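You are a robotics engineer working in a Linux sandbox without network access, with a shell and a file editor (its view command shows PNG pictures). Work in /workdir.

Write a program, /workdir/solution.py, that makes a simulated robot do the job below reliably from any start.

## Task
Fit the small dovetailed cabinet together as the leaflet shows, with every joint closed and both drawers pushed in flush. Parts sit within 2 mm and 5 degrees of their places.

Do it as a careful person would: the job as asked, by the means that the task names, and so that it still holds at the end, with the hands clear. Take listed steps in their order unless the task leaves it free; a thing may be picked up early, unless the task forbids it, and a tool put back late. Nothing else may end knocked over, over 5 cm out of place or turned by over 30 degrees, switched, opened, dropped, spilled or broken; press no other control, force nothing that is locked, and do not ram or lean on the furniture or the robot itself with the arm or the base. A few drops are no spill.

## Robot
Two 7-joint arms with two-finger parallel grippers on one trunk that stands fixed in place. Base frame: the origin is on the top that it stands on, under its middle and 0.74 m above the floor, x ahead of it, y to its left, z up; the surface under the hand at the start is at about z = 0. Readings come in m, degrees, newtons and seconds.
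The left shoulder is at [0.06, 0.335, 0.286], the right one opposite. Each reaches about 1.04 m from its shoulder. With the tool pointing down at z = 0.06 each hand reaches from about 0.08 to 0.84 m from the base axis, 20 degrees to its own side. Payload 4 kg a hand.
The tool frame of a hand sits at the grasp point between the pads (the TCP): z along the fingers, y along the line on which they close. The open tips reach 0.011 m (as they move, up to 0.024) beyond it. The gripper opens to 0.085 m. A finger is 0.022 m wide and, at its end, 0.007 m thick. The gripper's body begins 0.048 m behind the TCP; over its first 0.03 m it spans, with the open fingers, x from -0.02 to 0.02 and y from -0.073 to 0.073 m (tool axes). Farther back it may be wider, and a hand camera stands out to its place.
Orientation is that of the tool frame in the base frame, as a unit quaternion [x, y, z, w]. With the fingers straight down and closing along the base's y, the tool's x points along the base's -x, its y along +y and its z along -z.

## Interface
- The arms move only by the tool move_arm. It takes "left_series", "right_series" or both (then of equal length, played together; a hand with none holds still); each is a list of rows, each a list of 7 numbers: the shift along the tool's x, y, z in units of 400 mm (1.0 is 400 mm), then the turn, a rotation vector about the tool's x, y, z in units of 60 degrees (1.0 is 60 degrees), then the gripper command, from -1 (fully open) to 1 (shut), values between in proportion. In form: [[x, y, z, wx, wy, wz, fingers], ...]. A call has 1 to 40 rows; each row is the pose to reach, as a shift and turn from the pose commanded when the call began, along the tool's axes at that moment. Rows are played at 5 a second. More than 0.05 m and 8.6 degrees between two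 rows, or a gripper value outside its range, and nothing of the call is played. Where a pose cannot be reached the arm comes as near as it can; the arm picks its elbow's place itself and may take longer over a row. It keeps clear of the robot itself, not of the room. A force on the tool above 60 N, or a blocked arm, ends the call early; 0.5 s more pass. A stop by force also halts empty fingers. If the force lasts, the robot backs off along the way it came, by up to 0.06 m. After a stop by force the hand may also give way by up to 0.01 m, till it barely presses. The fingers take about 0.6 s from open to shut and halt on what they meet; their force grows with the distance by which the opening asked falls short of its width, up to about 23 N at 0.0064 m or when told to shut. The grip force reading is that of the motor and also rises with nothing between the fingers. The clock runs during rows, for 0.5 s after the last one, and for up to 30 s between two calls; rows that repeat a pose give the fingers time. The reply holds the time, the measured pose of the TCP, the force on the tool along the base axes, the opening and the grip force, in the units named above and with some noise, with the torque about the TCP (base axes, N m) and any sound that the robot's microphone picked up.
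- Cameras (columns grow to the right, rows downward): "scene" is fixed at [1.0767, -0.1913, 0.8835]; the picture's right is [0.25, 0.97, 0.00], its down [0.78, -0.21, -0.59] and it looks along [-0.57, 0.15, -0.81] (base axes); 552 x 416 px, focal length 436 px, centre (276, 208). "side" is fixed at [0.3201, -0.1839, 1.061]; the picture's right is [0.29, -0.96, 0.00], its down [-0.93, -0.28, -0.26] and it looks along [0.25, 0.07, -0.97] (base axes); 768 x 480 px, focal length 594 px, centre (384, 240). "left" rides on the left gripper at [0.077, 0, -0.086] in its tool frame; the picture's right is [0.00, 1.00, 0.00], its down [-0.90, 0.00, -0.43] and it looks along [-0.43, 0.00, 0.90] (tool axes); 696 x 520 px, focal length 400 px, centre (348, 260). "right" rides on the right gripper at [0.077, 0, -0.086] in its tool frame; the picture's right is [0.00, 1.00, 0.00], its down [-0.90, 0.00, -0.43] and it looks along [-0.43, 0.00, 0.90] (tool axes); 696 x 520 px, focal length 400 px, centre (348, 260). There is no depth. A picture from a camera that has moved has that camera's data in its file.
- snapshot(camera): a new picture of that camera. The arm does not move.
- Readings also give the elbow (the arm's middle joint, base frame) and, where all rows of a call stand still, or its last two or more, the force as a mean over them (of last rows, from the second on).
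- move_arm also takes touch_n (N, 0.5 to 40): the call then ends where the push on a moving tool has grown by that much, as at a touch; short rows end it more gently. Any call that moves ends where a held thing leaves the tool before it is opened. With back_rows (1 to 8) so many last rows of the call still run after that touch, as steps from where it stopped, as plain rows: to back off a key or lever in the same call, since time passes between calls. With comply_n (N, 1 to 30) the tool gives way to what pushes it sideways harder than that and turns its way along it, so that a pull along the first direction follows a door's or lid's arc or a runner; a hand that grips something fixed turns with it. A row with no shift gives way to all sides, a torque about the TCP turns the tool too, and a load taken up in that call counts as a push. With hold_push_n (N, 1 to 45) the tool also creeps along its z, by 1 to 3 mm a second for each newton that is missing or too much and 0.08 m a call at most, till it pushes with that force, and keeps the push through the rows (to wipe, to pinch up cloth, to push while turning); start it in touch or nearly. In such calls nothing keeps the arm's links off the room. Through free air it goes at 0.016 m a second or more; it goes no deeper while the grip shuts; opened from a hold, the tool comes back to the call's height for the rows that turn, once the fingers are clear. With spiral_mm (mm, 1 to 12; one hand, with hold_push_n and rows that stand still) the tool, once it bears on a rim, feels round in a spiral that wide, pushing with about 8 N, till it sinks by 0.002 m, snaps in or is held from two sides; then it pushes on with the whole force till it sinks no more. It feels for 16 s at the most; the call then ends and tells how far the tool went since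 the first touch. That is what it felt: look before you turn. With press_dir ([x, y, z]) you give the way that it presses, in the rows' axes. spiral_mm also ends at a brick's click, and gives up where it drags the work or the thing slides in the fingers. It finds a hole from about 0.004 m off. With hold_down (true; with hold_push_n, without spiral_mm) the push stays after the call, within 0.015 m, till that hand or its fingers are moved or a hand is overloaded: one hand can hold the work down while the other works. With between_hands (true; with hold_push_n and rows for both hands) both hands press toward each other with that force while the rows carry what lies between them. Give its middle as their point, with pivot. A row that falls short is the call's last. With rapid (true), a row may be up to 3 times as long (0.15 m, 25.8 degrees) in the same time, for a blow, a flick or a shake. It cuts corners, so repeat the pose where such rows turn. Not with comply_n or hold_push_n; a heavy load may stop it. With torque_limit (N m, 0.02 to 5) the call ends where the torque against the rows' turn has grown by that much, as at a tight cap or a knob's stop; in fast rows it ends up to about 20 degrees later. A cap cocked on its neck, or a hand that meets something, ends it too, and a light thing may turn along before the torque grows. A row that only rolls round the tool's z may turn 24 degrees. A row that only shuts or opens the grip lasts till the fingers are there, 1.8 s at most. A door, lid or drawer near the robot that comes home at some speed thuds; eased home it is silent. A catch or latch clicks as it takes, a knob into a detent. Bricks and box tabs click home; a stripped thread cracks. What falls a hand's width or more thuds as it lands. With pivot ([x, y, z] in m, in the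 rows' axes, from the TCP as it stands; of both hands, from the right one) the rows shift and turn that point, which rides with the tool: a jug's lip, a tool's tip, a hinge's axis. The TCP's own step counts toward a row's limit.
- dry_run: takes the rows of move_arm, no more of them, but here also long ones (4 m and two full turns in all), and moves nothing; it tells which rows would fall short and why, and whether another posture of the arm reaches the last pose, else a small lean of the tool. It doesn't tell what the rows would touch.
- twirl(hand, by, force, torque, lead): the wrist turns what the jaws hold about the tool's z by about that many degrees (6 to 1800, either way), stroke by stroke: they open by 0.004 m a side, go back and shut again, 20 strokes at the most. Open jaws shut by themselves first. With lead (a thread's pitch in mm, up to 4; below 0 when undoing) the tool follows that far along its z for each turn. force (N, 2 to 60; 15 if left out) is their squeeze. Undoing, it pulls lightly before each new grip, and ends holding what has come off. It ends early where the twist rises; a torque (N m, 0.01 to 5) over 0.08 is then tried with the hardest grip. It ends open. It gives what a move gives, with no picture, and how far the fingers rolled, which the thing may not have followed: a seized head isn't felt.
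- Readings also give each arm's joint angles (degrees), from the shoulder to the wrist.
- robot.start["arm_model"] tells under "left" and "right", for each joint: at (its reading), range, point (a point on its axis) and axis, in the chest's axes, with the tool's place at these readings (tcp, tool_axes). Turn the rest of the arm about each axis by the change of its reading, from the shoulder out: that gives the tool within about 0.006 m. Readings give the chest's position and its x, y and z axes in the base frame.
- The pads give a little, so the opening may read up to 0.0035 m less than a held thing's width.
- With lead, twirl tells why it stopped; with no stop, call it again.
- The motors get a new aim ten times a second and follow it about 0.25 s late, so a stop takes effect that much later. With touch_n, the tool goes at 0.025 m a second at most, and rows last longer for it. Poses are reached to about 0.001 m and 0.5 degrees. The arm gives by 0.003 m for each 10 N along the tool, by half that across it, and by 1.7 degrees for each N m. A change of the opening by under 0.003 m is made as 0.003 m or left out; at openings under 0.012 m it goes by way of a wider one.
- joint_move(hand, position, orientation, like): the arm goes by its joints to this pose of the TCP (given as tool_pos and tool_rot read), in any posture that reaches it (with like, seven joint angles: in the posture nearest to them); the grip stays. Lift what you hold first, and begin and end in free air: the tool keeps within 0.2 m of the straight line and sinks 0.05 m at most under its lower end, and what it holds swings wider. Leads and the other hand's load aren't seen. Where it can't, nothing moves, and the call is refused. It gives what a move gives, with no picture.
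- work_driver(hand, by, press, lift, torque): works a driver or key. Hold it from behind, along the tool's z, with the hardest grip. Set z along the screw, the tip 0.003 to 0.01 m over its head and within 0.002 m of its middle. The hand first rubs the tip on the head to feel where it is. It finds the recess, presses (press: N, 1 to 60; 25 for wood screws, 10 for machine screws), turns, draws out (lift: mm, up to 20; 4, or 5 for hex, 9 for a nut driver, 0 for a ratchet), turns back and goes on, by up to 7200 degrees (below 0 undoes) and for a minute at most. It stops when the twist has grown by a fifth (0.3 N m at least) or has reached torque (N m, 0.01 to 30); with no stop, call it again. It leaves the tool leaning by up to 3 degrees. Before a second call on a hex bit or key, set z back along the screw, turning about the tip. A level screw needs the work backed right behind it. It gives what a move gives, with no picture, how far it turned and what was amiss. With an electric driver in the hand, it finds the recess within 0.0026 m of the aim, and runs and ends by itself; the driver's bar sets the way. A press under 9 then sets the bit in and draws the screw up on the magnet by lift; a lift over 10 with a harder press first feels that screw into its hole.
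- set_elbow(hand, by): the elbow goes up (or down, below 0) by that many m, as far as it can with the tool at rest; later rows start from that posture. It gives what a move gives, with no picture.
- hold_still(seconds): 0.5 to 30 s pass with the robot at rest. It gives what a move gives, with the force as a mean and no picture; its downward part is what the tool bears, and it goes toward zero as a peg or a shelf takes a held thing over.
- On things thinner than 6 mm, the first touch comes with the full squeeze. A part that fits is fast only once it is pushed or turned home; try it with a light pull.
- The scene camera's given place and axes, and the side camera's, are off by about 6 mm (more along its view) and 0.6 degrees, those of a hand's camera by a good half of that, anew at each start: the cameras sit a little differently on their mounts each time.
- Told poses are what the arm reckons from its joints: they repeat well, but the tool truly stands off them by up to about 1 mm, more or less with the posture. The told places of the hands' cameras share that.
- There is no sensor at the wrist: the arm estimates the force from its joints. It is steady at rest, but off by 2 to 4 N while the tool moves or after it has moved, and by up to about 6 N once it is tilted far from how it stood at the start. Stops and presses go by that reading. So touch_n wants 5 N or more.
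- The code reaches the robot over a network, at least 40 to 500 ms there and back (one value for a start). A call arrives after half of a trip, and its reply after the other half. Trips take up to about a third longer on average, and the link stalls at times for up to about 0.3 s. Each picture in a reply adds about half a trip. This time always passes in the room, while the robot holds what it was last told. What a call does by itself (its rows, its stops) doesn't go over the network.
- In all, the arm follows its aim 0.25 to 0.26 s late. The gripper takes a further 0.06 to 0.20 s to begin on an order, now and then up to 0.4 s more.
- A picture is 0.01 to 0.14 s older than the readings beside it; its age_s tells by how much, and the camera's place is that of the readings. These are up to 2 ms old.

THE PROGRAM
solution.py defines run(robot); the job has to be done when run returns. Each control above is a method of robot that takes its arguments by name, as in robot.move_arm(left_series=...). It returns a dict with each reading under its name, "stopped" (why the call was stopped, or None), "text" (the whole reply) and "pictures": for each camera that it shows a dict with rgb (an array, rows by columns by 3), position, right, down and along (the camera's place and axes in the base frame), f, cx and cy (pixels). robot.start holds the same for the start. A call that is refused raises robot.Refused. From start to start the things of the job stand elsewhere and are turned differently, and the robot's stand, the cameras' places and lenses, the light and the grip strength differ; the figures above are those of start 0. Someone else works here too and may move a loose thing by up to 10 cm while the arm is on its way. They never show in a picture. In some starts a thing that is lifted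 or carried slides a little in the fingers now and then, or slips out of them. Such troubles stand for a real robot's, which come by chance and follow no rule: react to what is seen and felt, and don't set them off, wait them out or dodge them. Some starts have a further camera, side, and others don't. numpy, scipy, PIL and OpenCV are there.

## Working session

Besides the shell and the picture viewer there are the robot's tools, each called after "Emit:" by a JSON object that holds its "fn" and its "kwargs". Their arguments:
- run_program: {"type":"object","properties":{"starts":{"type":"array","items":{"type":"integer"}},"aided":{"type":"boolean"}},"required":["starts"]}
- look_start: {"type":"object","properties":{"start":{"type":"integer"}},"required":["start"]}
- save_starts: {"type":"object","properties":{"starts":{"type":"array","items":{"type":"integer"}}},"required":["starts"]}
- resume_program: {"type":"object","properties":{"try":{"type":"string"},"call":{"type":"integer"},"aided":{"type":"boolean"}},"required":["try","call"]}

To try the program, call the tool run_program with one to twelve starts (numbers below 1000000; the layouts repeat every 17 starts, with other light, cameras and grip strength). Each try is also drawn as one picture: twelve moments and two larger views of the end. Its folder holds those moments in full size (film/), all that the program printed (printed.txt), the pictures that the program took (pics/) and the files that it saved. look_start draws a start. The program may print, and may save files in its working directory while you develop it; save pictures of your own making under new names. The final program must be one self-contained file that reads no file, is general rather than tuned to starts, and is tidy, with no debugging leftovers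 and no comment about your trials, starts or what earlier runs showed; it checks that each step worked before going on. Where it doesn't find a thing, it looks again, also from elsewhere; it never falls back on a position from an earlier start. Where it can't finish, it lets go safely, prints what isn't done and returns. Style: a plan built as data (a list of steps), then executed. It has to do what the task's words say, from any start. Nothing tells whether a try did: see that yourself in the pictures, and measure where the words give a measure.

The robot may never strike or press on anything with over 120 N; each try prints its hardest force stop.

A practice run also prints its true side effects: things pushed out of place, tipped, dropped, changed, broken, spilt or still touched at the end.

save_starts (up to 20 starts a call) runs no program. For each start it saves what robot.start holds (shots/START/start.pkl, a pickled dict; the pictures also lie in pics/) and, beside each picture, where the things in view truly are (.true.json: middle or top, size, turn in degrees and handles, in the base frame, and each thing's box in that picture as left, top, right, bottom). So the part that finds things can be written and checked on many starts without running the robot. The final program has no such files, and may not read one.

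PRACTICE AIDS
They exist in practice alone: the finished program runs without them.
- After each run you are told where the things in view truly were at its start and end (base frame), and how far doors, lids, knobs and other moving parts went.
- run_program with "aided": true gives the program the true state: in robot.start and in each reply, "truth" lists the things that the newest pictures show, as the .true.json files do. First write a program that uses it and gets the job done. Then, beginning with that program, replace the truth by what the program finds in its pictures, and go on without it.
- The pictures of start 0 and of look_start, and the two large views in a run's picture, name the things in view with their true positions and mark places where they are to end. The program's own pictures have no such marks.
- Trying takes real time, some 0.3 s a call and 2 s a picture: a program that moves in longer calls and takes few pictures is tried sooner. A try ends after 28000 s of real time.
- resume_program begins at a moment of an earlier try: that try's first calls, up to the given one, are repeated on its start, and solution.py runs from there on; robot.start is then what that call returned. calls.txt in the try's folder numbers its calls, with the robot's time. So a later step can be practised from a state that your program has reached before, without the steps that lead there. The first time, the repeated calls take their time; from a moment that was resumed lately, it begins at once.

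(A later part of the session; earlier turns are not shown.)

```bash
cd /workdir && cat src/c_arms.py
```

```text
# ----------------------------------------------------------------------------------- arms

FULL_OPENING = 85.
MARGIN = 18.
HOVER = 65.
SINKS, SLIDES = (np.array([pose(x, 0, z, ry=turn) for x, z, turn in itertools.product(xs, np.arange(-9, 22, 1.5), range(-54, 55, 3))])
                 for xs in ([0], np.arange(-15, 16, 1.5)))
PARKED = np.array([0., -5, 0, 60, 0, 60, 0])
SWIVELS = np.array(list(itertools.product(np.arange(-90, 91, 10), both(1), both(1))), float).T
MAST = np.array([(0, 0, 25, 66), (0, 0, 60, 59), (50, 0, 85, 34), (-50, 0, 85, 39), (-100, 0, 85, 39), (-130, 0, 850, 130)]
                + [(*point, 30) for point in np.linspace((-10, 0, 84), (-155, 0, 690), 20)], float)


def fingertip(width):
    """How far the tips reach beyond the tool point at this opening."""
    return 11 + 57.15 * (np.sqrt(1 - (width / 114.3 - 0.103) ** 2) - 0.767)


def hand_spheres(width):
    """The hand as spheres (x, y, z, radius) in the tool frame."""
    tip, pad = fingertip(width), width / 2
    finger = [(x, pad + 3.3, tip - back, 3.3) for x in (-7.7, -2.6, 2.6, 7.7) for back in (3.3, 9)]
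    finger += [(x, pad + 6.3, tip - back, 6.3) for x in both(4.7) for back in (12, 19, 26, 33)]
    finger += [(x, pad + 24, tip - 47, 10) for x in both(5)]
    finger += [(x, *point, 8) for x in (-11.5, 0, 11.5) for point in np.linspace((pad + 8, tip - 42), (13, -80), 4)]
    finger += [(0, *point, 15) for point in np.linspace((pad + 24, tip - 55), (52 + width / 8, -66 - width / 5), 3)]
    body = [(0, y, -68, 20) for y in (-20, 0, 20)] + [(0, 0, z, 41) for z in (-125, -160, -200, -240)]
    body += [(-42, y, z, 19) for y in both(8) for z in (-95, -112)] + [(83, 0, -100, 24), (55, 0, -117, 14)]
    body += [(62, y, -156, 26) for y in both(22)]
    return np.array(finger + [(x, -y, z, radius) for x, y, z, radius in finger] + body)


def slit(width):
    """A strip beyond the hand that its camera sees between the fingers' links, in the tool frame."""
    return np.array([(-30, -1, 5), (-30, 1, 5), (-90, 1, 5), (-90, -1, 5)]) * (1, width / 2 + 1, 1)


def as_spheres(points):
    return np.insert(points, 3, 0, axis=1)


def placed(motion, spheres):
    centres = carry(motion, spheres[:, :3])
    return np.concatenate([centres, np.broadcast_to(spheres[:, 3:], centres.shape[:-1] + (1,))], axis=-1)


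def clearance(spheres, things, balls=()):
    """For each row of spheres, its least distance from the table, the things and further spheres."""
    centres, radii = spheres[..., :3], spheres[..., 3]
    least = centres[..., 2] - radii
    for thing in things:
        local = carry(inv(thing.pose), centres)
        near = norm(local - local.clip(thing.shape.low, thing.shape.high), axis=-1) - radii < 60
        local, boxes = local[near][:, None], thing.shape.boxes
        beyond = np.maximum(boxes[:, 0] - local, local - boxes[:, 1])
        distance = norm(beyond.clip(0, None), axis=-1) + beyond.max(-1).clip(None, 0)
        least[near] = np.minimum(least[near], distance.min(1, initial=99) - radii[near])
    if len(balls):
        distance, index = cKDTree(balls[:, :3]).query(centres, k=3)
        least = np.minimum(least, (distance - balls[index, 3]).min(-1) - radii)
    return least.min(-1)


class Linkage:
    """Forward and inverse kinematics of an arm whose joints roll and pitch by turns."""

    def __init__(self, model, chest):
        points, axes = 1000 * np.array(model['point'] + [model['tcp']]), unit(np.array(model['axis'] + model['tool_axes']))
        for joint in range(6, -1, -1):
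            back = Rotation.from_rotvec(-model['at'][joint] * axes[joint], degrees=True).as_matrix()
            points[joint + 1:] = (points[joint + 1:] - points[joint]) @ back.T + points[joint]
            axes[joint + 1:] = axes[joint + 1:] @ back.T
        self.points, self.limits = points + 1000 * np.array(chest), np.array(model['range'])
        self.signs, self.tool_axes = np.sign(axes[:7].sum(1)), np.round(axes[7:].T)
        self.shoulder = np.r_[self.points[0, :2], self.points[1, 2]]
        self.lengths = np.diff(self.points[1::2, 2])

    def forward(self, postures):
        """The joints' places and the tool's pose."""
        angles, axes = np.radians(postures) * self.signs, np.eye(3)
        places = [np.broadcast_to(self.points[0], angles.shape[:-1] + (3,))]
        for joint, link in enumerate(np.diff(self.points, axis=0)):
            axes = axes @ spin(2 - joint % 2, angles[..., joint])
            places.append(places[-1] + axes @ link)
        return np.stack(places, axis=-2), frame(places[-1], axes @ self.tool_axes)

    def inverse(self, tool):
        """A posture for each entry of SWIVELS, and how far each stays from its nearest joint limit."""
        swivel, shoulder_flip, wrist_flip = np.radians(SWIVELS[0])[:, None], SWIVELS[1], SWIVELS[2]
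        upper, fore, hand = self.lengths
        aim = np.tile(tool[:3, 3], (len(swivel), 1))
        for _ in range(5):
            reach = aim - hand * tool[:3, 2] - self.shoulder
            span = norm(reach, axis=1, keepdims=True).clip(upper - fore + 10, upper + fore - 0.1)
            ahead = unit(reach)
            aside = unit(np.cross(Z, ahead))
            share = (upper ** 2 + span ** 2 - fore ** 2) / (2 * upper * span)
            up = share * ahead + np.sqrt(1 - share ** 2) * (np.cos(swivel) * np.cross(ahead, aside) + np.sin(swivel) * aside)
            angles = [np.arctan2(shoulder_flip * up[:, 1], shoulder_flip * up[:, 0]), shoulder_flip * np.arccos(up[:, 2])]
            axes = spin(2, angles[0]) @ spin(1, angles[1])
            out = np.einsum('nji,nj->ni', axes, unit(span * ahead - upper * up))
            angles += [np.arctan2(out[:, 1], out[:, 0]), np.arccos(out[:, 2])]
            rest = np.swapaxes(axes @ spin(2, angles[2]) @ spin(1, angles[3]), 1, 2) @ tool[:3, :3] @ self.tool_axes.T
            angles += [np.arctan2(wrist_flip * rest[:, 1, 2], wrist_flip * rest[:, 0, 2]),
                       wrist_flip * np.arccos(rest[:, 2, 2].clip(-1, 1)),
                       np.arctan2(wrist_flip * rest[:, 2, 1], -wrist_flip * rest[:, 2, 0])]
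            postures = np.degrees(np.stack(angles, axis=1)) * self.signs
            miss = tool[:3, 3] - self.forward(postures)[0][:, -1]
            aim += miss
        room = np.minimum(postures - self.limits[:, 0], self.limits[:, 1] - postures) * (1, 2, 1, 2, 1, 2, 1)
        return postures, np.where(norm(miss, axis=1) < 2, room.min(1), -99)

    def spheres(self, postures):
        """The moving links as spheres."""
        places = self.forward(postures)[0]
        shoulder, elbow, wrist = places[..., 1, :], places[..., 3, :], places[..., 5, :]
        centres = np.concatenate([np.linspace(shoulder, elbow, 8, axis=-2)[..., 3:, :],
                                  np.linspace(elbow, wrist, 6, axis=-2)[..., 1:, :]], axis=-2)
        return np.insert(centres, 3, 54, axis=-1)

    @property
    def column(self):
        return np.array([(*self.shoulder[:2], height, 60) for height in range(20, 310, 36)])


class Arm:
    """One arm with its gripper and camera."""

    def __init__(self, cell, name):
        self.cell, self.name, self.lens = cell, name, Lens()
        self.linkage = Linkage(cell.reading['arm_model'][name], cell.reading['chest position'])
        self.lens.origin = View(cell.reading['pictures'][name], self.lens).hand[:3, 3] - self.pose[:3, 3]
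        self.aim, self.opening = self.pose, FULL_OPENING
        self.held = self.grip = self.anchor = self.span = None
        self.trail, self.dead_ends, self.tried = [], [], []

    def read(self, what):
        return np.array(self.cell.reading[f'{self.name}_{what}'], float)

    @property
    def posture(self):
        return self.read('joint angles')

    @property
    def width(self):
        return 1000 * float(self.read('width'))

    @property
    def pose(self):
        return frame(1000 * self.read('tool_pos'), Rotation.from_quat(self.read('tool_rot')).as_matrix())

    @property
    def parked(self):
        return self.pose[2, 3] > 700

    @property
    def load(self):
        return self.held and (self.held, self.grip)

    @property
    def spheres(self):
        return np.vstack([self.linkage.spheres(self.posture), placed(self.pose, hand_spheres(self.width))])

    def call(self, control, **arguments):
        """Use a control of the robot; returns why it stopped early, if it did."""
        try:
            self.cell.reading = getattr(self.cell.robot, control)(**arguments)
        except self.cell.robot.Refused as refusal:
            raise Refusal(f'the {self.name} arm refused {control}: {refusal}') from refusal
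        if part := self.held:
            part.pose = self.pose @ self.grip
            if self.width < self.span - 2.5:
                self.held, self.aim, self.trail = None, self.pose, self.trail or [pose(z=HOVER) @ self.pose]
                part.pose = frame((*part.centre[:2], 15), part.pose[:3, :3])
                part.lose()
                self.forget()
                raise Trouble(f'the {part.kind} slipped out of the {self.name} hand')
        return self.cell.reading['stopped']

    def forget(self):
        """Forget the postures and the grips that have not worked."""
        self.dead_ends, self.tried = [], []

    def look(self):
        view = View(self.cell.robot.snapshot(camera=self.name)['pictures'][self.name], self.lens)
        view.mask(self.spheres, carry(view.hand, slit(self.width)), self.cell.rest_of_robot(self))
        if self.held:
            self.held.pose = view.hand @ self.grip
        return view

    def line(self, goal, step=15., **options):
        """Move the tool straight to a pose, by about step in each row; returns why it stopped early, if it did."""
        start, change = self.aim, twist(inv(self.aim) @ goal)
        count = int(np.ceil(max(norm(change[:3]), 3 * norm(change[3:])) / step).clip(1, 39))
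        shares = np.minimum(np.arange(1, count + 2) / count, 1)
        rows = np.insert(np.outer(shares, change / np.repeat((400, 60), 3)), 6, 1 - 2 * self.opening / FULL_OPENING, axis=1)
        stop = self.call('move_arm', **{f'{self.name}_series': rows.tolist()}, **options)
        self.aim = goal
        if stop := stop or (gap(goal, self.pose)[0] > 7 and 'it falls short'):
            done = twist(inv(start) @ self.pose) @ change / max(change @ change, 1e-6)
            self.aim = start @ pose(*np.clip(done, 0, 1) * change)
            if gap(self.aim, self.pose)[0] > 5:
                self.aim = self.pose
        return stop

    def fingers(self, opening):
        self.opening = float(np.clip(opening, 0, FULL_OPENING))
        self.line(self.aim)

    def advance(self, goal, step):
        """Feel straight ahead into a tight place, and remember the way out."""
        self.trail.append(self.aim)
        if stop := self.line(goal, step, touch_n=9):
            raise Trouble(f'the {self.name} hand met something: {stop}')

    def back_out(self, keep=0):
        while len(self.trail) > keep:
            goal = self.trail.pop()
            if gap(self.aim, goal)[0] > 0.5 and (stop := self.line(goal, 8)):
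                raise Trouble(f'the {self.name} hand does not come away: {stop}')

    def take(self, part, grip):
        self.held, self.grip, self.anchor, self.span = part, grip, grip, self.width
        part.rest = part.fixture = part.home = None

    def let_go(self):
        self.held, self.trail = None, [self.aim @ pose(z=-HOVER)]
        self.fingers(self.width + 12)
        self.back_out()

    def follow(self, view):
        """Measure how the held part sits in the fingers: as it did, or sunk under its weight, or slid some other way.

        A picture tells little of a shift along the line of sight, so such a shift alone never counts as a slide.
        """
        def pinch_along(direction):
            return frame(pinch[:3, 3], pinch[:3, :3]) @ pose(ry=heading_of((direction @ pinch[:3, :3])[::-2]))

        part, things, pinch = self.held, self.cell.things, view.hand @ pose(z=fingertip(self.span) - 8)
        part.pose, plumb = view.hand @ self.anchor, pinch_along(-Z)
        start, line_of_sight = inv(plumb) @ part.pose, pinch_along(part.centre - view.pose[:3, 3])
        fit([view], [Group([part], line_of_sight, (.5, .3, .1, .3, .5, .3))], things, (4, 3, 2, 2))
        grade = edge_grade([view], [part], things)
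        for slides, aside in ((SINKS, 0.3), (SLIDES, 2)):
            if grade < 0.8:
                before, index = part.pose, view.edges_in_sight(part, things)
                _, pixels, normals, weights = view.outline(part, index)
                slid = hunt([view], part, plumb @ slides @ start, (aside, .3, 2, .3, 3, .3), things, pivot=plumb)
                moved = abs(((view.outline(part, index)[1] - pixels) * normals).sum(1)) > 4
                if slid > grade + 0.1 and (weights @ moved > 0.7 or grade < 0.38):
                    grade, self.anchor = slid, inv(view.hand) @ part.pose
                else:
                    part.pose = before
        self.grip = inv(view.hand) @ part.pose
        if grade < 0.38:
            raise Trouble(f'the {part.kind} is not to be made out in the hand')

    def body(self, width, load=None):
        """The hand and what it holds, given as (thing, grip), as spheres in the tool frame."""
        spheres = hand_spheres(width)
        if load:
            points = carry(load[1], np.vstack([load[0].shape.edge[::4], load[0].shape.face[::6]]))
            spheres = np.vstack([spheres, as_spheres(points)])
        return spheres

    def room(self, postures, body):
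        """For each posture the whole arm's clearance from known things, and its height over the unknown ones."""
        spheres = np.concatenate([self.linkage.spheres(postures), placed(self.linkage.forward(postures)[1], body)], axis=-2)
        return np.c_[clearance(spheres, self.cell.obstacles(self.held), self.cell.rest_of_robot(self)),
                     (spheres[..., 2] - spheres[..., 3]).min(-1) - self.cell.floor]

    def stance(self, poses, start=None):
        """The easiest posture at the first pose from which the arm can go straight through the others, and its cost."""
        postures, room = (np.array(values) for values in zip(*map(self.linkage.inverse, poses)))
        room, jump = room.min(0), abs(np.diff(postures, axis=0)).max((0, 2), initial=0)
        way = abs(postures[0] - (self.posture if start is None else start))
        bend = abs(postures[..., [3, 5]]).min((0, 2))
        costs = (0.25 * abs(SWIVELS[0]) + 0.06 * way.max(1) + 0.02 * way.sum(1) + 0.1 * jump
                 + (25 - room).clip(0, None) + (30 - bend).clip(0, None) + (abs(postures[0, :, 0]) - 90).clip(0, None))
        tried = abs(postures[0] - np.reshape(self.dead_ends, (-1, 1, 7)))[..., :4].max(2).min(0, initial=99) < 15
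        usable = np.flatnonzero((room > 7) & (jump < 50) & (bend > 12) & ~tried)
        for index in usable[costs[usable].argsort()]:
            links = self.linkage.spheres(postures[:, index])
            if clearance(links, self.cell.obstacles(self.held), self.cell.stand).min() > 20:
                return postures[0, index], costs[index]
        return None, np.inf

    def route(self, goal):
        """Postures that lead to the goal with nothing in the way, found on a map of postures higher up; or None."""
        body, random = self.body(max(self.width, self.opening), self.load), np.random.default_rng(0)
        ends = np.array([self.posture, goal])
        wanted, places = self.room(ends, body) - 2, self.linkage.forward(ends)[1][:, :3, 3]
        nodes = list(ends)
        for scatter, share, lift in itertools.product((0, 6, 12, 20, 30), (0, 0.5, 1), (0.04, 0.1, 0.18, 0.3, 0.6, 1)):
            node = ends[0] + share * (ends[1] - ends[0]) + random.normal(0, scatter, 7)
            node[1::2] += lift * (PARKED - node)[1::2]
            nodes.append(node.clip(*(self.linkage.limits - both(5)).T))
        nodes = np.array(nodes)

        def free(postures):
            away = norm(self.linkage.forward(postures)[1][:, None, :3, 3] - places, axis=2)
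            return (self.room(postures, body) > (wanted + 0.2 * away[..., None]).min(1).clip(None, MARGIN)).all(1)

        @functools.cache
        def passable(a, b):
            postures = np.linspace(nodes[a], nodes[b], int(abs(nodes[b] - nodes[a]).max() / 1.5) + 3)
            tools = self.linkage.forward(postures)[1][:, :3, 3]
            return (norm(tools - np.linspace(tools[0], tools[-1], len(tools)), axis=1).max() < 180
                    and tools[:, 2].min() > tools[[0, -1], 2].min() - 40 and free(postures[::5]).all() and free(postures).all())

        nodes = np.vstack([ends, nodes[2:][free(nodes[2:])]])
        costs = 25 + norm(nodes[:, None] - nodes, axis=2)
        while (previous := dijkstra(costs, indices=1, return_predecessors=True)[1])[0] >= 0:
            path = [0]
            while path[-1] != 1:
                path.append(previous[path[-1]])
            if not (blocked := first(edge for edge in zip(path, path[1:]) if not passable(*sorted(edge)))):
                return list(nodes[path[1:]])
            costs[blocked] = costs[blocked[::-1]] = np.inf

    def travel(self, choose):
        """Go to the posture that choose() gives, asking again while it proves to be a dead end."""
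        self.back_out()
        for _ in range(5):
            if (goal := choose()) is None:
                raise Trouble(f'the {self.name} arm does not reach')
            self.dead_ends.append(goal)
            if route := self.route(goal):
                break
        else:
            raise Trouble(f'the {self.name} arm has no free way')
        for start, end in zip([self.posture] + route, route):
            if abs(end - start).max() > 0.5:
                self.swing(start, end)
        del self.dead_ends[-1:]

    def swing(self, start, end):
        """Move by the joints; a way that is long, or that the arm will not go at once, is gone in two halves."""
        way, tool = abs(end - start).max(), self.linkage.forward(end)[1]
        if way < 100:
            with contextlib.suppress(Refusal):
                stop = self.call('joint_move', hand=self.name, position=(tool[:3, 3] / 1000).tolist(), like=end.tolist(),
                                 orientation=Rotation.from_matrix(tool[:3, :3]).as_quat().tolist())
                self.aim = self.pose if stop else tool
                if stop:
                    raise Trouble(f'the {self.name} arm was stopped on its way: {stop}')
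                return
        if way < 6:
            raise Trouble(f'the {self.name} arm will not go on')
        self.swing(start, (start + end) / 2)
        self.swing((start + end) / 2, end)

    def go(self, poses):
        """Go to the first pose, in a posture from which the arm can go straight through the others."""
        self.travel(lambda: self.stance(poses)[0])

    def park(self):
        """Raise the arm out of the other one's way, turned aside as far as a wall demands."""
        if not self.parked:
            postures = np.array([(swing, *PARKED[1:6], self.posture[6].clip(-160, 160)) for swing in (0, 12, -12, 25, -25)])
            self.travel(lambda: postures[self.room(postures, self.body(self.opening, self.load))[:, 0].clip(None, 12).argmax()])

    def viewpoint(self, target, distances, elevations, headings):
        """The easiest posture that aims the camera at the target, and its cost; earlier choices are preferred."""
        body, things, best = self.body(FULL_OPENING), self.cell.obstacles(self.held), (None, np.inf)
        for (far, distance), (low, elevation), heading in itertools.product(enumerate(distances), enumerate(elevations), headings):
            if 12 * (far + low) > best[1]:
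                continue
            tool = frame(target) @ pose(rz=heading) @ pose(ry=90 + elevation) @ pose(z=-distance, rz=90) @ inv(CAMERA)
            spheres = placed(tool, body)
            if (clearance(spheres, things, self.cell.stand) > MARGIN and (spheres[:, 2] - spheres[:, 3]).min() > self.cell.floor + 10
                    and self.cell.in_sight(target, tool)):
                posture, cost = self.stance([tool])
                best = min(best, (posture, cost + 12 * (far + low)), key=lambda choice: choice[1])
        return best

    def look_at(self, target, distances, elevations, headings=range(0, 360, 30)):
        self.travel(lambda: self.viewpoint(target, distances, elevations, headings)[0])
        self.line(self.aim)
        return self.look()

    def look_around(self, target, ranges, elevations):
        """Pictures of a point, one for each choice of distances, from sides as far apart as the arm can manage."""
        used = []
        for distances in ranges:
            for apart in (100, 70, 40, 0):
                headings = [heading for heading in range(0, 360, 15)
                            if all(abs((heading - other + 180) % 360 - 180) >= apart for other in used)]
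                with contextlib.suppress(Trouble):
                    view = self.look_at(target, distances, elevations, headings)
                    used.append(heading_of(view.pose[:3, 2]))
                    yield view
                    break
```

```bash
cd /workdir && cat src/d_cell.py src/e_grasps.py
```

```text
# ------------------------------------------------------------------------------ the table

FIXTURES = {
    'jig': Pattern(Thing('jig', pose()), Thing('bottom', pose(z=14))),
    'wide rack': Pattern(Thing('wide rack', pose()), Thing('side', pose(55, 0, 35.8)),
                         Thing('side', pose(-55, 0, 35.8, ry=180)), Thing('divider', pose(z=28.7))),
    'long rack': Pattern(Thing('long rack', pose()), Thing('back panel', pose(z=27.7))),
}
LEAFLET = Pattern(Thing('leaflet', pose()))
WANTED = ['wide rack', 'long rack', 'top', 'drawer', 'drawer', 'handle']
ON_EACH_FACE = [pose(), pose(rx=90), pose(rx=-90), pose(ry=90), pose(ry=-90), pose(ry=180)]
RESTS = {
    'side': ON_EACH_FACE,
    'back panel': ON_EACH_FACE[:2],
    'divider': [pose(), pose(rx=90), pose(ry=90)],
    'top': ON_EACH_FACE,
    'drawer': [pose(), *ON_EACH_FACE[2:]],
    'handle': [pose(), pose(rx=90)],
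}
BACK_STOP = np.array([(x, 38, 15) for x in range(-36, 37, 4)])
CLOSE, STEEP = (240, 300, 380), (68, 56, 78, 44)
LOOKOUTS = [np.array((x, y, 0.)) for x in (280, 560, 60, 820) for y in (0, -280, 280)]


def resting(kind):
    """The poses in which a part can rest on the table, one for each way up."""
    return [pose(z=-carry(rest, SHAPES[kind].corners)[:, 2].min()) @ rest for rest in RESTS[kind]]


@functools.cache
def lying(kind):
    return [Pattern(Thing(kind, rest)) for rest in resting(kind)]


class Cell:
    """The robot and what it knows of the table."""

    def __init__(self, robot):
        self.robot, self.reading = robot, robot.start
        self.arms = [Arm(self, 'right'), Arm(self, 'left')]
        self.stand = np.vstack([MAST] + [arm.linkage.column for arm in self.arms])
        self.things, self.jig, self.bottom, self.overviews = [], None, None, []
        self.walls = [Thing('wall', pose(y=420)), Thing('wall', pose(y=-420, rz=180)), Thing('wall', pose(x=620, rz=-90))]
        self.floor = 280.

    @property
    def creep(self):
        """How far the worse end of the bottom has moved to the front or the back of the jig."""
        return abs(carry(inv(self.jig.pose) @ self.bottom.pose, np.outer(both(70), X))[:, 1]).max()

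    def obstacles(self, without=None):
        return [thing for thing in self.things + self.walls if thing is not without]

    def rest_of_robot(self, arm):
        return np.vstack([self.stand] + [other.spheres for other in self.arms if other is not arm])

    def of_kind(self, *kinds):
        return [thing for thing in self.things if thing.kind in kinds]

    def cluster(self, thing):
        """The thing's fixture with all that stands in it, or a loose thing alone."""
        root = thing.fixture or thing
        return [root] + [other for other in self.things if other.fixture is root]

    def in_sight(self, target, tool):
        """Whether the camera of a hand at this pose sees a point past other things and the robot's stand."""
        eye = (tool @ CAMERA)[:3, 3]
        return (clearance(as_spheres(np.linspace(target, eye, 20)[1:]), [], self.stand) > 8
                and not any(thing.hides(target[None], eye)[0] for thing in self.things if not thing.surrounds(target)))

    def groups(self, thing, play=0.5, height=0.5):
        """Level a thing's cluster. Returns its freedom as a whole and that of all its parts together, then that of each part."""
        root, *parts = members = self.cluster(thing)
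        motion = root.levelled() @ inv(root.pose)
        for member in members:
            member.pose = motion @ member.pose
        spread = (2, 2, 2, 2, 2, 2) if root.rest is None else (4, 4, height, height / 4, height / 4, 1.5 if parts else 5)
        wholes = [Group(members, frame(root.centre), spread)]
        if root is self.jig:
            wholes.append(Group(parts, self.bottom.pose, (0.5, 1, .01, .01, .01, 0.5)))
            parts = parts[1:]
            for part in parts:
                home, limits = self.bottom.pose @ part.home, np.array([1, 40 if part.kind == 'drawer' else 1.5, .3, .3, .3, 1.5])
                part.pose = home @ pose(*twist(inv(home) @ part.pose).clip(-limits, limits))
        return wholes, [Group([part], frame(part.centre), (play, play, .01, .01, .01, play)) for part in parts]

    def adjust(self, views, thing, play=0.5, height=0.5, lens=None):
        """Fit a thing's cluster to the views, first roughly as a whole."""
        wholes, parts = self.groups(thing, play, height)
        fit(views, wholes, self.things, (9, 6, 4), lens)
        fit(views, wholes + parts, self.things, (3, 2, 2, 2), lens)

    def measure(self, views, thing, least=0.5):
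        """Fit a thing's cluster to the views if they confirm the thing; returns whether they do."""
        before = {member: member.pose for member in self.cluster(thing)}
        self.adjust(views, thing)
        grade = edge_grade(views, [thing], self.things)
        if grade < 0.75 and not thing.fixture:
            grade = tilt_to_fit(views, thing, grade, self.things)
        print('     measure', thing.kind, twist(thing.pose), 'grade %.2f' % grade)
        if grade < least:
            for member in before:
                member.pose = before[member]
        thing.doubtful = grade < least
        return not thing.doubtful

    def engage(self, arm):
        """Make this the working arm: the other one is parked, and the camera's mount is known."""
        for other in self.arms:
            if other is not arm and not other.held:
                other.park()
        if self.of_kind('leaflet') and not arm.lens.calibrated:
            self.calibrate(arm)

    def calibrate(self, arm):
        """Find how the camera really sits by looking at the jig from different sides."""
        cluster, lens, views, sightings = self.cluster(self.jig), arm.lens, [], []
        shifts = frame(np.mgrid[-24:25:2, -24:25:2, -10:11:5].reshape(3, -1).T)
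        arm.fingers(FULL_OPENING)
        for view in arm.look_around(self.jig.centre + 20 * Z, ((330, 400), (190, 240, 300), (190, 240, 300)), (64, 54, 74, 42)):
            with self.jig.moved_to(self.jig.pose):
                hunt([view], self.jig, shifts @ self.jig.pose, (5, 5, 5, 1, 1, 1), [], count=4)
                sightings.append(view.project(carry(self.jig.pose, self.jig.shape.corners))[0])
            views.append(view)
            reconcile(views, sightings, cluster, lens)
        self.adjust(views, self.jig, play=0.3, height=0.02, lens=lens)
        if len(views) < 2 or edge_grade(views, cluster, self.things) < 0.5:
            raise Trouble(f'the {arm.name} camera does not agree with itself about the jig')
        lens.calibrated = True

    def observer(self, target, *choices):
        """Make the arm ready that can best aim its camera at a point, and return it; None if neither can."""
        costs = {arm: arm.viewpoint(target, *choices)[1] + 50 * arm.parked for arm in self.arms}
        if costs[arm := min(costs, key=costs.get)] < np.inf:
            self.engage(arm)
            arm.fingers(FULL_OPENING)
            return arm

    def glance(self, *choices):
        """A picture of a point by the arm that can best take it, or None."""
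        with contextlib.suppress(Trouble):
            return (arm := self.observer(*choices)) and arm.look_at(*choices)

    def close_looks(self, target):
        """Up to two close pictures of a point, from different sides."""
        if arm := self.observer(target, CLOSE, STEEP, range(0, 360, 30)):
            yield from arm.look_around(target, (CLOSE, CLOSE), STEEP)

    def lookouts(self, near=None):
        """Pictures from high up of one place after the other, each by an arm that can get there."""
        for target in LOOKOUTS if near is None else [near, *sorted(LOOKOUTS, key=lambda place: norm(place - near))]:
            if clearance(as_spheres([target + 100 * Z]), self.walls) > 0:
                for arm in sorted(self.arms, key=lambda arm: arm.parked):
                    with contextlib.suppress(Trouble):
                        self.engage(arm)
                        yield arm.look_at(target, (560, 660, 460), (78, 62, 46))
                        break

    def add(self, things):
        for part in things[1:]:
            part.fixture = things[0]
        self.things += things

    def find_jig(self):
        """Find the jig, and tell its back from its front by the pale stop there."""
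        for view in self.lookouts():
            self.overviews.append(view)
            if found := best_of(finds([FIXTURES['jig']], [view], [])):
                paleness = [view.share_of(MAPLE, carry(found[0].pose @ turn, BACK_STOP), found[1:]) for turn in HALF_TURNS[:2]]
                if 0 < 1.25 * min(paleness) < max(paleness):
                    for thing in found:
                        thing.pose = thing.pose @ HALF_TURNS[np.argmax(paleness)]
                    self.add(found)
                    self.jig, self.bottom = found
                    self.bottom.home, self.walls = pose(), [Thing('wall', self.jig.pose @ pose(y=420))]
                    return
        raise Trouble('the jig with the bottom is not to be seen')

    def find_leaflet(self):
        """Find the leaflet behind the jig; it stands against whatever ends the table there."""
        views, found = self.overviews, None
        for view in self.lookouts((self.jig.pose @ pose(0, 290, 130))[:3, 3]):
            views.append(view)
            if found := best_of(finds([LEAFLET], views, [], spread=(20, 20, 4, .5, .5, 8))):
                edge = found[0].shape.edge
                if all(sum(view.sees(carry(found[0].pose, edge[end * edge[:, 0] > 209]), []).sum() for view in views) > 5
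                       for end in both(1)):
                    break
        if not found:
            raise Trouble('the leaflet is not to be seen')
        self.add(found)
        rear = carry(inv(self.jig.pose) @ found[0].pose, found[0].shape.corners)[:, 1].max()
        self.walls, self.floor = [Thing('wall', self.jig.pose @ pose(y=max(rear + 40, 420)))], 35.

    def find_parts(self):
        """Find the racks and the loose parts, taking these to lie the right way up till several pictures fail."""
        self.engage(min(self.arms, key=lambda arm: arm.parked))
        for count, view in enumerate(itertools.chain(self.overviews, self.lookouts())):
            for kind in (Counter(WANTED) - Counter(thing.kind for thing in self.things)).elements():
                patterns = [FIXTURES[kind]] if kind in FIXTURES else lying(kind)[:None if count > 4 or kind == 'handle' else 1]
                if found := best_of(finds(patterns, [view], self.things)):
                    self.add(found)
            if not (missing := Counter(WANTED) - Counter(thing.kind for thing in self.things)):
                return
        raise Trouble(f'not to be seen: {", ".join(missing)}')

    def locate(self, part):
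        """Make sure where a part is: where it was last seen, near there, or anywhere on the table."""
        def leads():
            yield part.centre
            for view in self.lookouts(part.centre * (1, 1, 0)):
                if found := best_of(finds(lying(part.kind), [view], self.obstacles(part)), least=0.4):
                    yield found[0].centre

        for lead in leads():
            views = []
            for view in self.close_looks(lead):
                views.append(view)
                if not part.lost and self.measure(views, part, least=0.6):
                    return
            if views and self.retrieve(part, views):
                return
        raise Trouble(f'the {part.kind} is not to be seen')

    def retrieve(self, part, views):
        """Look for a lost part where it was taken from, flat on the table and askew; returns whether it is in the views."""
        guess, others, patterns = part.pose, self.obstacles(part), lying(part.kind)
        if part.lost and part.origin:
            part.pose, part.rest, part.fixture = part.origin
            part.oriented = self.measure(views, part, least=0.72)
        if part.doubtful:
            part.lose()
            part.pose = guess
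            candidates = list(finds(patterns, views, others))
            if not best_of(candidates, least=0.8):
                candidates += [find._replace(support=0.9 * find.support) for find in finds(patterns, views, others, askew=True)]
            if not (found := best_of(candidates, least=0.5)):
                return False
            part.pose, part.rest = found[0].pose, found[0].rest
            print('REFOUND', part.kind, twist(part.pose), part.rest is None)
        part.doubtful = part.lost = False
        self.check_neighbours(views)
        return True

    def check_neighbours(self, views):
        """Give up the places of the loose parts that should show in the views and do not."""
        for part in self.of_kind(*RESTS):
            confirmed, shown = edge_evidence(views, [part], self.things)
            if part.home is None and shown > 8 and confirmed < 0.4 * shown and not self.measure(views, part, least=0.4):
                part.lose()
                part.origin = None

    def orient(self, part):
        """Of the half turns in which a grooved part looks alike, take the one whose groove comes out where it should."""
        contrasts, mouths = {}, list(itertools.product(enumerate(HALF_TURNS), MOUTHS[part.kind]))
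        for (index, turn), mouth in mouths:
            at = part.pose @ turn @ mouth.frame
            if index in contrasts or at[2, 2] < -0.35 or max(contrasts.values(), default=0) > 1:
                continue
            rise = np.degrees(np.arcsin(at[2, 2].clip(-1, 1)))
            headings = range(0, 360, 30) if rise > 70 else heading_of(-at[:3, 2]) + np.array([0, 20, -20])
            if view := self.glance(at[:3, 3], (190, 240, 300), np.minimum(rise + np.array([38, 48, 28]), (80, 70, 60)), headings):
                if not self.measure([view], part):
                    raise Trouble(f'the {part.kind} is not where it was seen')
                for (other, turn), mouth in mouths:
                    if (contrast := mouth_contrast(view, part.pose @ turn @ mouth.frame, mouth, self.things)) is not None:
                        contrasts[other] = contrast
        print('ORIENT', part.kind, contrasts)
        if contrasts:
            turn = HALF_TURNS[max(range(len(HALF_TURNS)), key=lambda index: contrasts.get(index, 0.5))]
            part.pose, part.rest, part.oriented = part.pose @ turn, None if part.rest is None else part.rest @ turn, True

    def take_stock(self, *kinds):
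        """Settle all doubts about where parts are, and about the way round of the loose ones of these kinds."""
        while part := first(part for part in sorted(self.of_kind(*RESTS), key=lambda part: not part.lost) if part.doubtful):
            self.locate(part)
        for part in self.of_kind(*kinds):
            if not part.oriented:
                self.orient(part)


# --------------------------------------------------------------------------------- grasps

Pinch = namedtuple('Pinch', 'axis box cost')
Pinch.__doc__ = """Two opposite faces of a box in a part, along one of the part's axes, that the pads can close on."""

Grasp = namedtuple('Grasp', 'cost grip width')
Grasp.__doc__ = """A hold on a part; the grip is the part's pose in the tool frame."""

Pickup = namedtuple('Pickup', 'cost arm part grasp opening posture')
Stroke = namedtuple('Stroke', 'cost arm part way')

PINCHES = {
    'side': [Pinch(1, (both(5), both(30), both(29.65)), 0), Pinch(0, (both(5), (-30, 19.45), both(19.9)), 35),
             Pinch(2, (both(5), both(4), both(29.65)), 20)],
    'back panel': [Pinch(axis, (both(63.5), both(1.9), both(19.85)), 0) for axis in (1, 2)],
    'divider': [Pinch(axis, (both(3.85), both(24.3), both(22.8)), 0) for axis in (0, 1, 2)],
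    'top': [Pinch(axis, (both(59.6), both(30), both(5)), 0) for axis in (1, 2)],
    'handle': [Pinch(0, (both(36), both(6), (4.5, 14.5)), 0), Pinch(1, (both(36), both(6), (4.5, 14.5)), 45),
               Pinch(2, (both(14), both(6), (4.5, 14.5)), 20)],
    'drawer': [Pinch(0, (both(27.5), (-18, 29), both(19.5)), 0), Pinch(2, (both(27.2), (-18, 29), both(19.5)), 20),
               Pinch(1, (both(27), (-18, -12.15), both(19.5)), 30), Pinch(1, (both(23), (26.3, 30), both(19.5)), 30),
               Pinch(1, (both(27), (-18, 30), both(19.5)), 20)],
}
PAD = np.array([(x, 0, -back) for x in np.arange(-10.5, 11) for back in np.arange(0.5, 30)])
RAKE_OPENING = 25.


def grasps(part):
    """The ways to take a part from above as it lies, the best first."""
    result = []
    for pinch in PINCHES[part.kind]:
        axis, box = part.pose[:3, pinch.axis], np.array(list(itertools.product(*pinch.box)))
        if abs(axis[2]) > 0.35:
            continue
        along = unit(np.cross(axis, Z))
        local = inv(frame(carry(part.pose, box).mean(0), np.array([along, axis, np.cross(along, axis)]).T)) @ part.pose
        length, width, height = np.ptp(carry(local, box), axis=0)
        for lean, turn, depth in itertools.product(range(-60, 61, 10), (0, 180), (22, 14, 8, 5, 2.6)):
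            tip = pose(ry=lean) @ pose(rx=180) @ pose(rz=turn)
            tip[2, 3] = height / 2 - depth - carry(tip, PAD)[:, 2].min()
            pad = carry(tip, PAD)
            pad = pad[abs(pad[:, 2]) < height / 2, 0]
            for shift in (0, 7, -7, 14, -14, 22, -22, 34, -34, 48, -48):
                if abs(shift) < length / 2 and (area := (abs(pad - pad.mean() + shift) < length / 2).sum()) > 12:
                    tool = frame((shift - pad.mean(), 0, 0)) @ tip @ frame(-fingertip(width) * Z)
                    cost = pinch.cost + 300 / np.sqrt(area) + 0.4 * abs(shift) + 0.15 * abs(lean)
                    result.append(Grasp(cost, inv(tool) @ local, width))
    return sorted(result, key=lambda grasp: grasp.cost)


def ends_of_reach(tool):
    """The tool's poses on its way to a grasp from behind, and away from it upward."""
    return [tool @ pose(z=-HOVER), tool, pose(z=HOVER) @ tool]


def opening_for(cell, part, grasp):
    """The widest useful opening with which a hand gets to a grasp, or None."""
    tool = part.pose @ inv(grasp.grip)
    if clearance(placed(tool, hand_spheres(grasp.width)), cell.obstacles(part), cell.stand) > 0.8:
        way = np.array([tool @ frame(-back * Z) for back in (0, 6, 15, 30, HOVER)])
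        for opening in np.minimum(grasp.width + np.array([20, 12, 7]), FULL_OPENING):
            if clearance(placed(way, hand_spheres(opening)), cell.obstacles(), cell.stand).min() > 1:
                return opening


def pickups(cell, part, grasp):
    """The arms that can take the part by this grasp, and how."""
    way = ends_of_reach(part.pose @ inv(grasp.grip))
    if (opening := opening_for(cell, part, grasp)) and all(cell.in_sight(part.centre, tool) for tool in way[:2]):
        for arm in cell.arms:
            posture, cost = arm.stance(way)
            if posture is not None:
                cost += grasp.cost + (grasp.width + 20 - opening) / 2 + 25 * arm.parked + 15 * (not arm.lens.calibrated)
                cost += 40 * sum(np.less(gap(grasp.grip, grip), (20, 25)).all() for grip in arm.tried)
                yield Pickup(cost, arm, part, grasp, opening, posture)


def room_to_let_go(cell, part, tool, width, margin=0.5):
    way = np.array([tool @ frame(-back * Z) for back in (0, 10, 25, HOVER)])
    return all(clearance(placed(way, hand_spheres(opening)), cell.obstacles(part), cell.stand).min() > margin
               for opening in (width, min(width + 12, FULL_OPENING)))


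def free_spots(cell, part):
    """Places on the table with room for the part and a hand, those in the middle first."""
    spots = np.array([(x, y, 0.) for x in range(180, 750, 60) for y in range(-360, 361, 60)])
    radius = norm(part.shape.high) + 45
    for thing in cell.obstacles(part):
        local = carry(inv(thing.pose), spots + thing.centre * Z)
        spots = spots[norm(local - local.clip(thing.shape.low, thing.shape.high), axis=1) > radius]
    ahead = carry(inv(cell.jig.pose), spots)
    in_the_way = (abs(ahead[:, 0]) < 160) & (ahead[:, 1] < 0) & (ahead[:, 1] > -260)
    return spots[(norm(spots - (420, 0, 0), axis=1) + 150 * in_the_way).argsort()]


def landings(cell, arm, part, grasp, start, rests):
    """Some poses on the table in which an arm can put down what it holds by this grasp, each after its cost, best first."""
    result = []
    for rest, spot, heading in itertools.product(rests, free_spots(cell, part)[:16:2], range(0, 360, 30)):
        place = pose(*spot, rz=heading) @ rest
        tool = place @ inv(grasp.grip)
        if len(result) < 36 and abs(tool[2, 1]) < 0.3 and tool[2, 2] < -0.45 and room_to_let_go(cell, part, tool, grasp.width):
            if (cost := arm.stance(ends_of_reach(tool)[::-1], start)[1]) < np.inf:
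                result.append((cost, place))
    return sorted(result, key=lambda landing: landing[0])


def sweep(grasp, backs):
    """Where a hand's spheres come in the part's frame while it opens and goes back from a grasp, high over the table."""
    tools = pose(z=999) @ inv(grasp.grip) @ frame(np.outer(backs, -Z))
    return np.vstack([placed(tools[0], hand_spheres(grasp.width)), *placed(tools, hand_spheres(min(grasp.width + 14, FULL_OPENING)))])


def meeting(cell, giver, part, grasp, hold):
    """The best pose in the air at which one arm offers a part by a grasp, and how the other takes it by a hold; or None."""
    taker, best, least = first(arm for arm in cell.arms if arm is not giver), None, np.inf
    across = unit(grasp.grip[2, :3] - hold.grip[2, :3]) * -np.sign(giver.linkage.shoulder[1])
    aside = unit(np.cross(across, np.eye(3)[abs(across).argmin()]))
    level = frame((0, 0, 0), np.array([aside, across, np.cross(aside, across)]))
    for spot, heading, roll in itertools.product(free_spots(cell, part)[:9:3], (0, 25, -25), range(0, 360, 30)):
        at = pose(*spot[:2], 190, rz=heading) @ pose(ry=roll) @ level
        ways = [ends_of_reach(at @ inv(each.grip)) for each in (grasp, hold)]
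        hands = np.vstack([placed(tool, hand_spheres(FULL_OPENING)) for way in ways for tool in way])
        if max(way[1][2, 2] for way in ways) < 0.2 and clearance(hands, cell.obstacles(part), cell.stand) > 1.5 * MARGIN:
            (offer, cost), (posture, more) = giver.stance(ways[0][1::-1]), taker.stance(ways[1])
            if cost + more < least and clearance(giver.linkage.spheres(offer), [], taker.linkage.spheres(posture)) > 30:
                best, least = (at, Pickup(cost + more, taker, part, hold, min(hold.width + 14, FULL_OPENING), posture)), cost + more
    return best


def strokes(cell, part, shift):
    """The ways to draw a part over the table by a shift, with the fingertips behind it."""
    corners, others, hand = carry(part.pose, part.shape.corners), cell.obstacles(part), hand_spheres(RAKE_OPENING)
    slides = frame(np.linspace(0 * shift, shift, 12))
    if clearance(placed(slides[3:], as_spheres(corners + 5 * Z)), others).min() < 2:
        return
    away = frame(part.centre * (1, 1, 0)) @ pose(rz=heading_of(-shift))
    for lean, turn in itertools.product(range(0, 61, 10), (0, 180)):
        tool = pose(ry=-lean) @ pose(rx=180) @ pose(rz=turn)
        tool[2, 3] = max(2.5, corners[:, 2].max() - 12) - carry(tool, PAD + fingertip(RAKE_OPENING) * Z)[:, 2].min()
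        starts = away @ frame(np.outer(range(150, -30, -3), X)) @ tool
        start = starts[max(0, (clearance(placed(starts, hand), [part]) > 2).argmin() - 3)]
        way = np.vstack([[pose(z=HOVER) @ start], slides @ start])
        if clearance(placed(way, hand), others, cell.stand).min() > 2:
            way = way[[0, 1, 6, -1]]
            yield from (Stroke(arm.stance(way)[1] + 0.3 * lean + 25 * arm.parked, arm, part, way) for arm in cell.arms)


def rake(cell, part):
    """The best stroke that draws a part to where a hand can take it, or None."""
    best, least = None, np.inf
    for length, heading in itertools.product((60, 120, 180, 210, 250, 320), range(0, 360, 15)):
        shift = length * pose(rz=heading)[:3, 0]
        if 0.2 * length + 60 < least and 200 < norm(part.centre + shift) < 800:
            stroke = min(strokes(cell, part, shift), key=lambda stroke: stroke.cost, default=None)
            if stroke and stroke.cost < least:
                with part.moved_to(frame(shift) @ part.pose):
                    onward = first(pickup for grasp in grasps(part)[:40] for pickup in pickups(cell, part, grasp))
                if onward and (cost := 0.2 * length + stroke.cost + onward.cost) < least:
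                    best, least = stroke, cost
    return best
```

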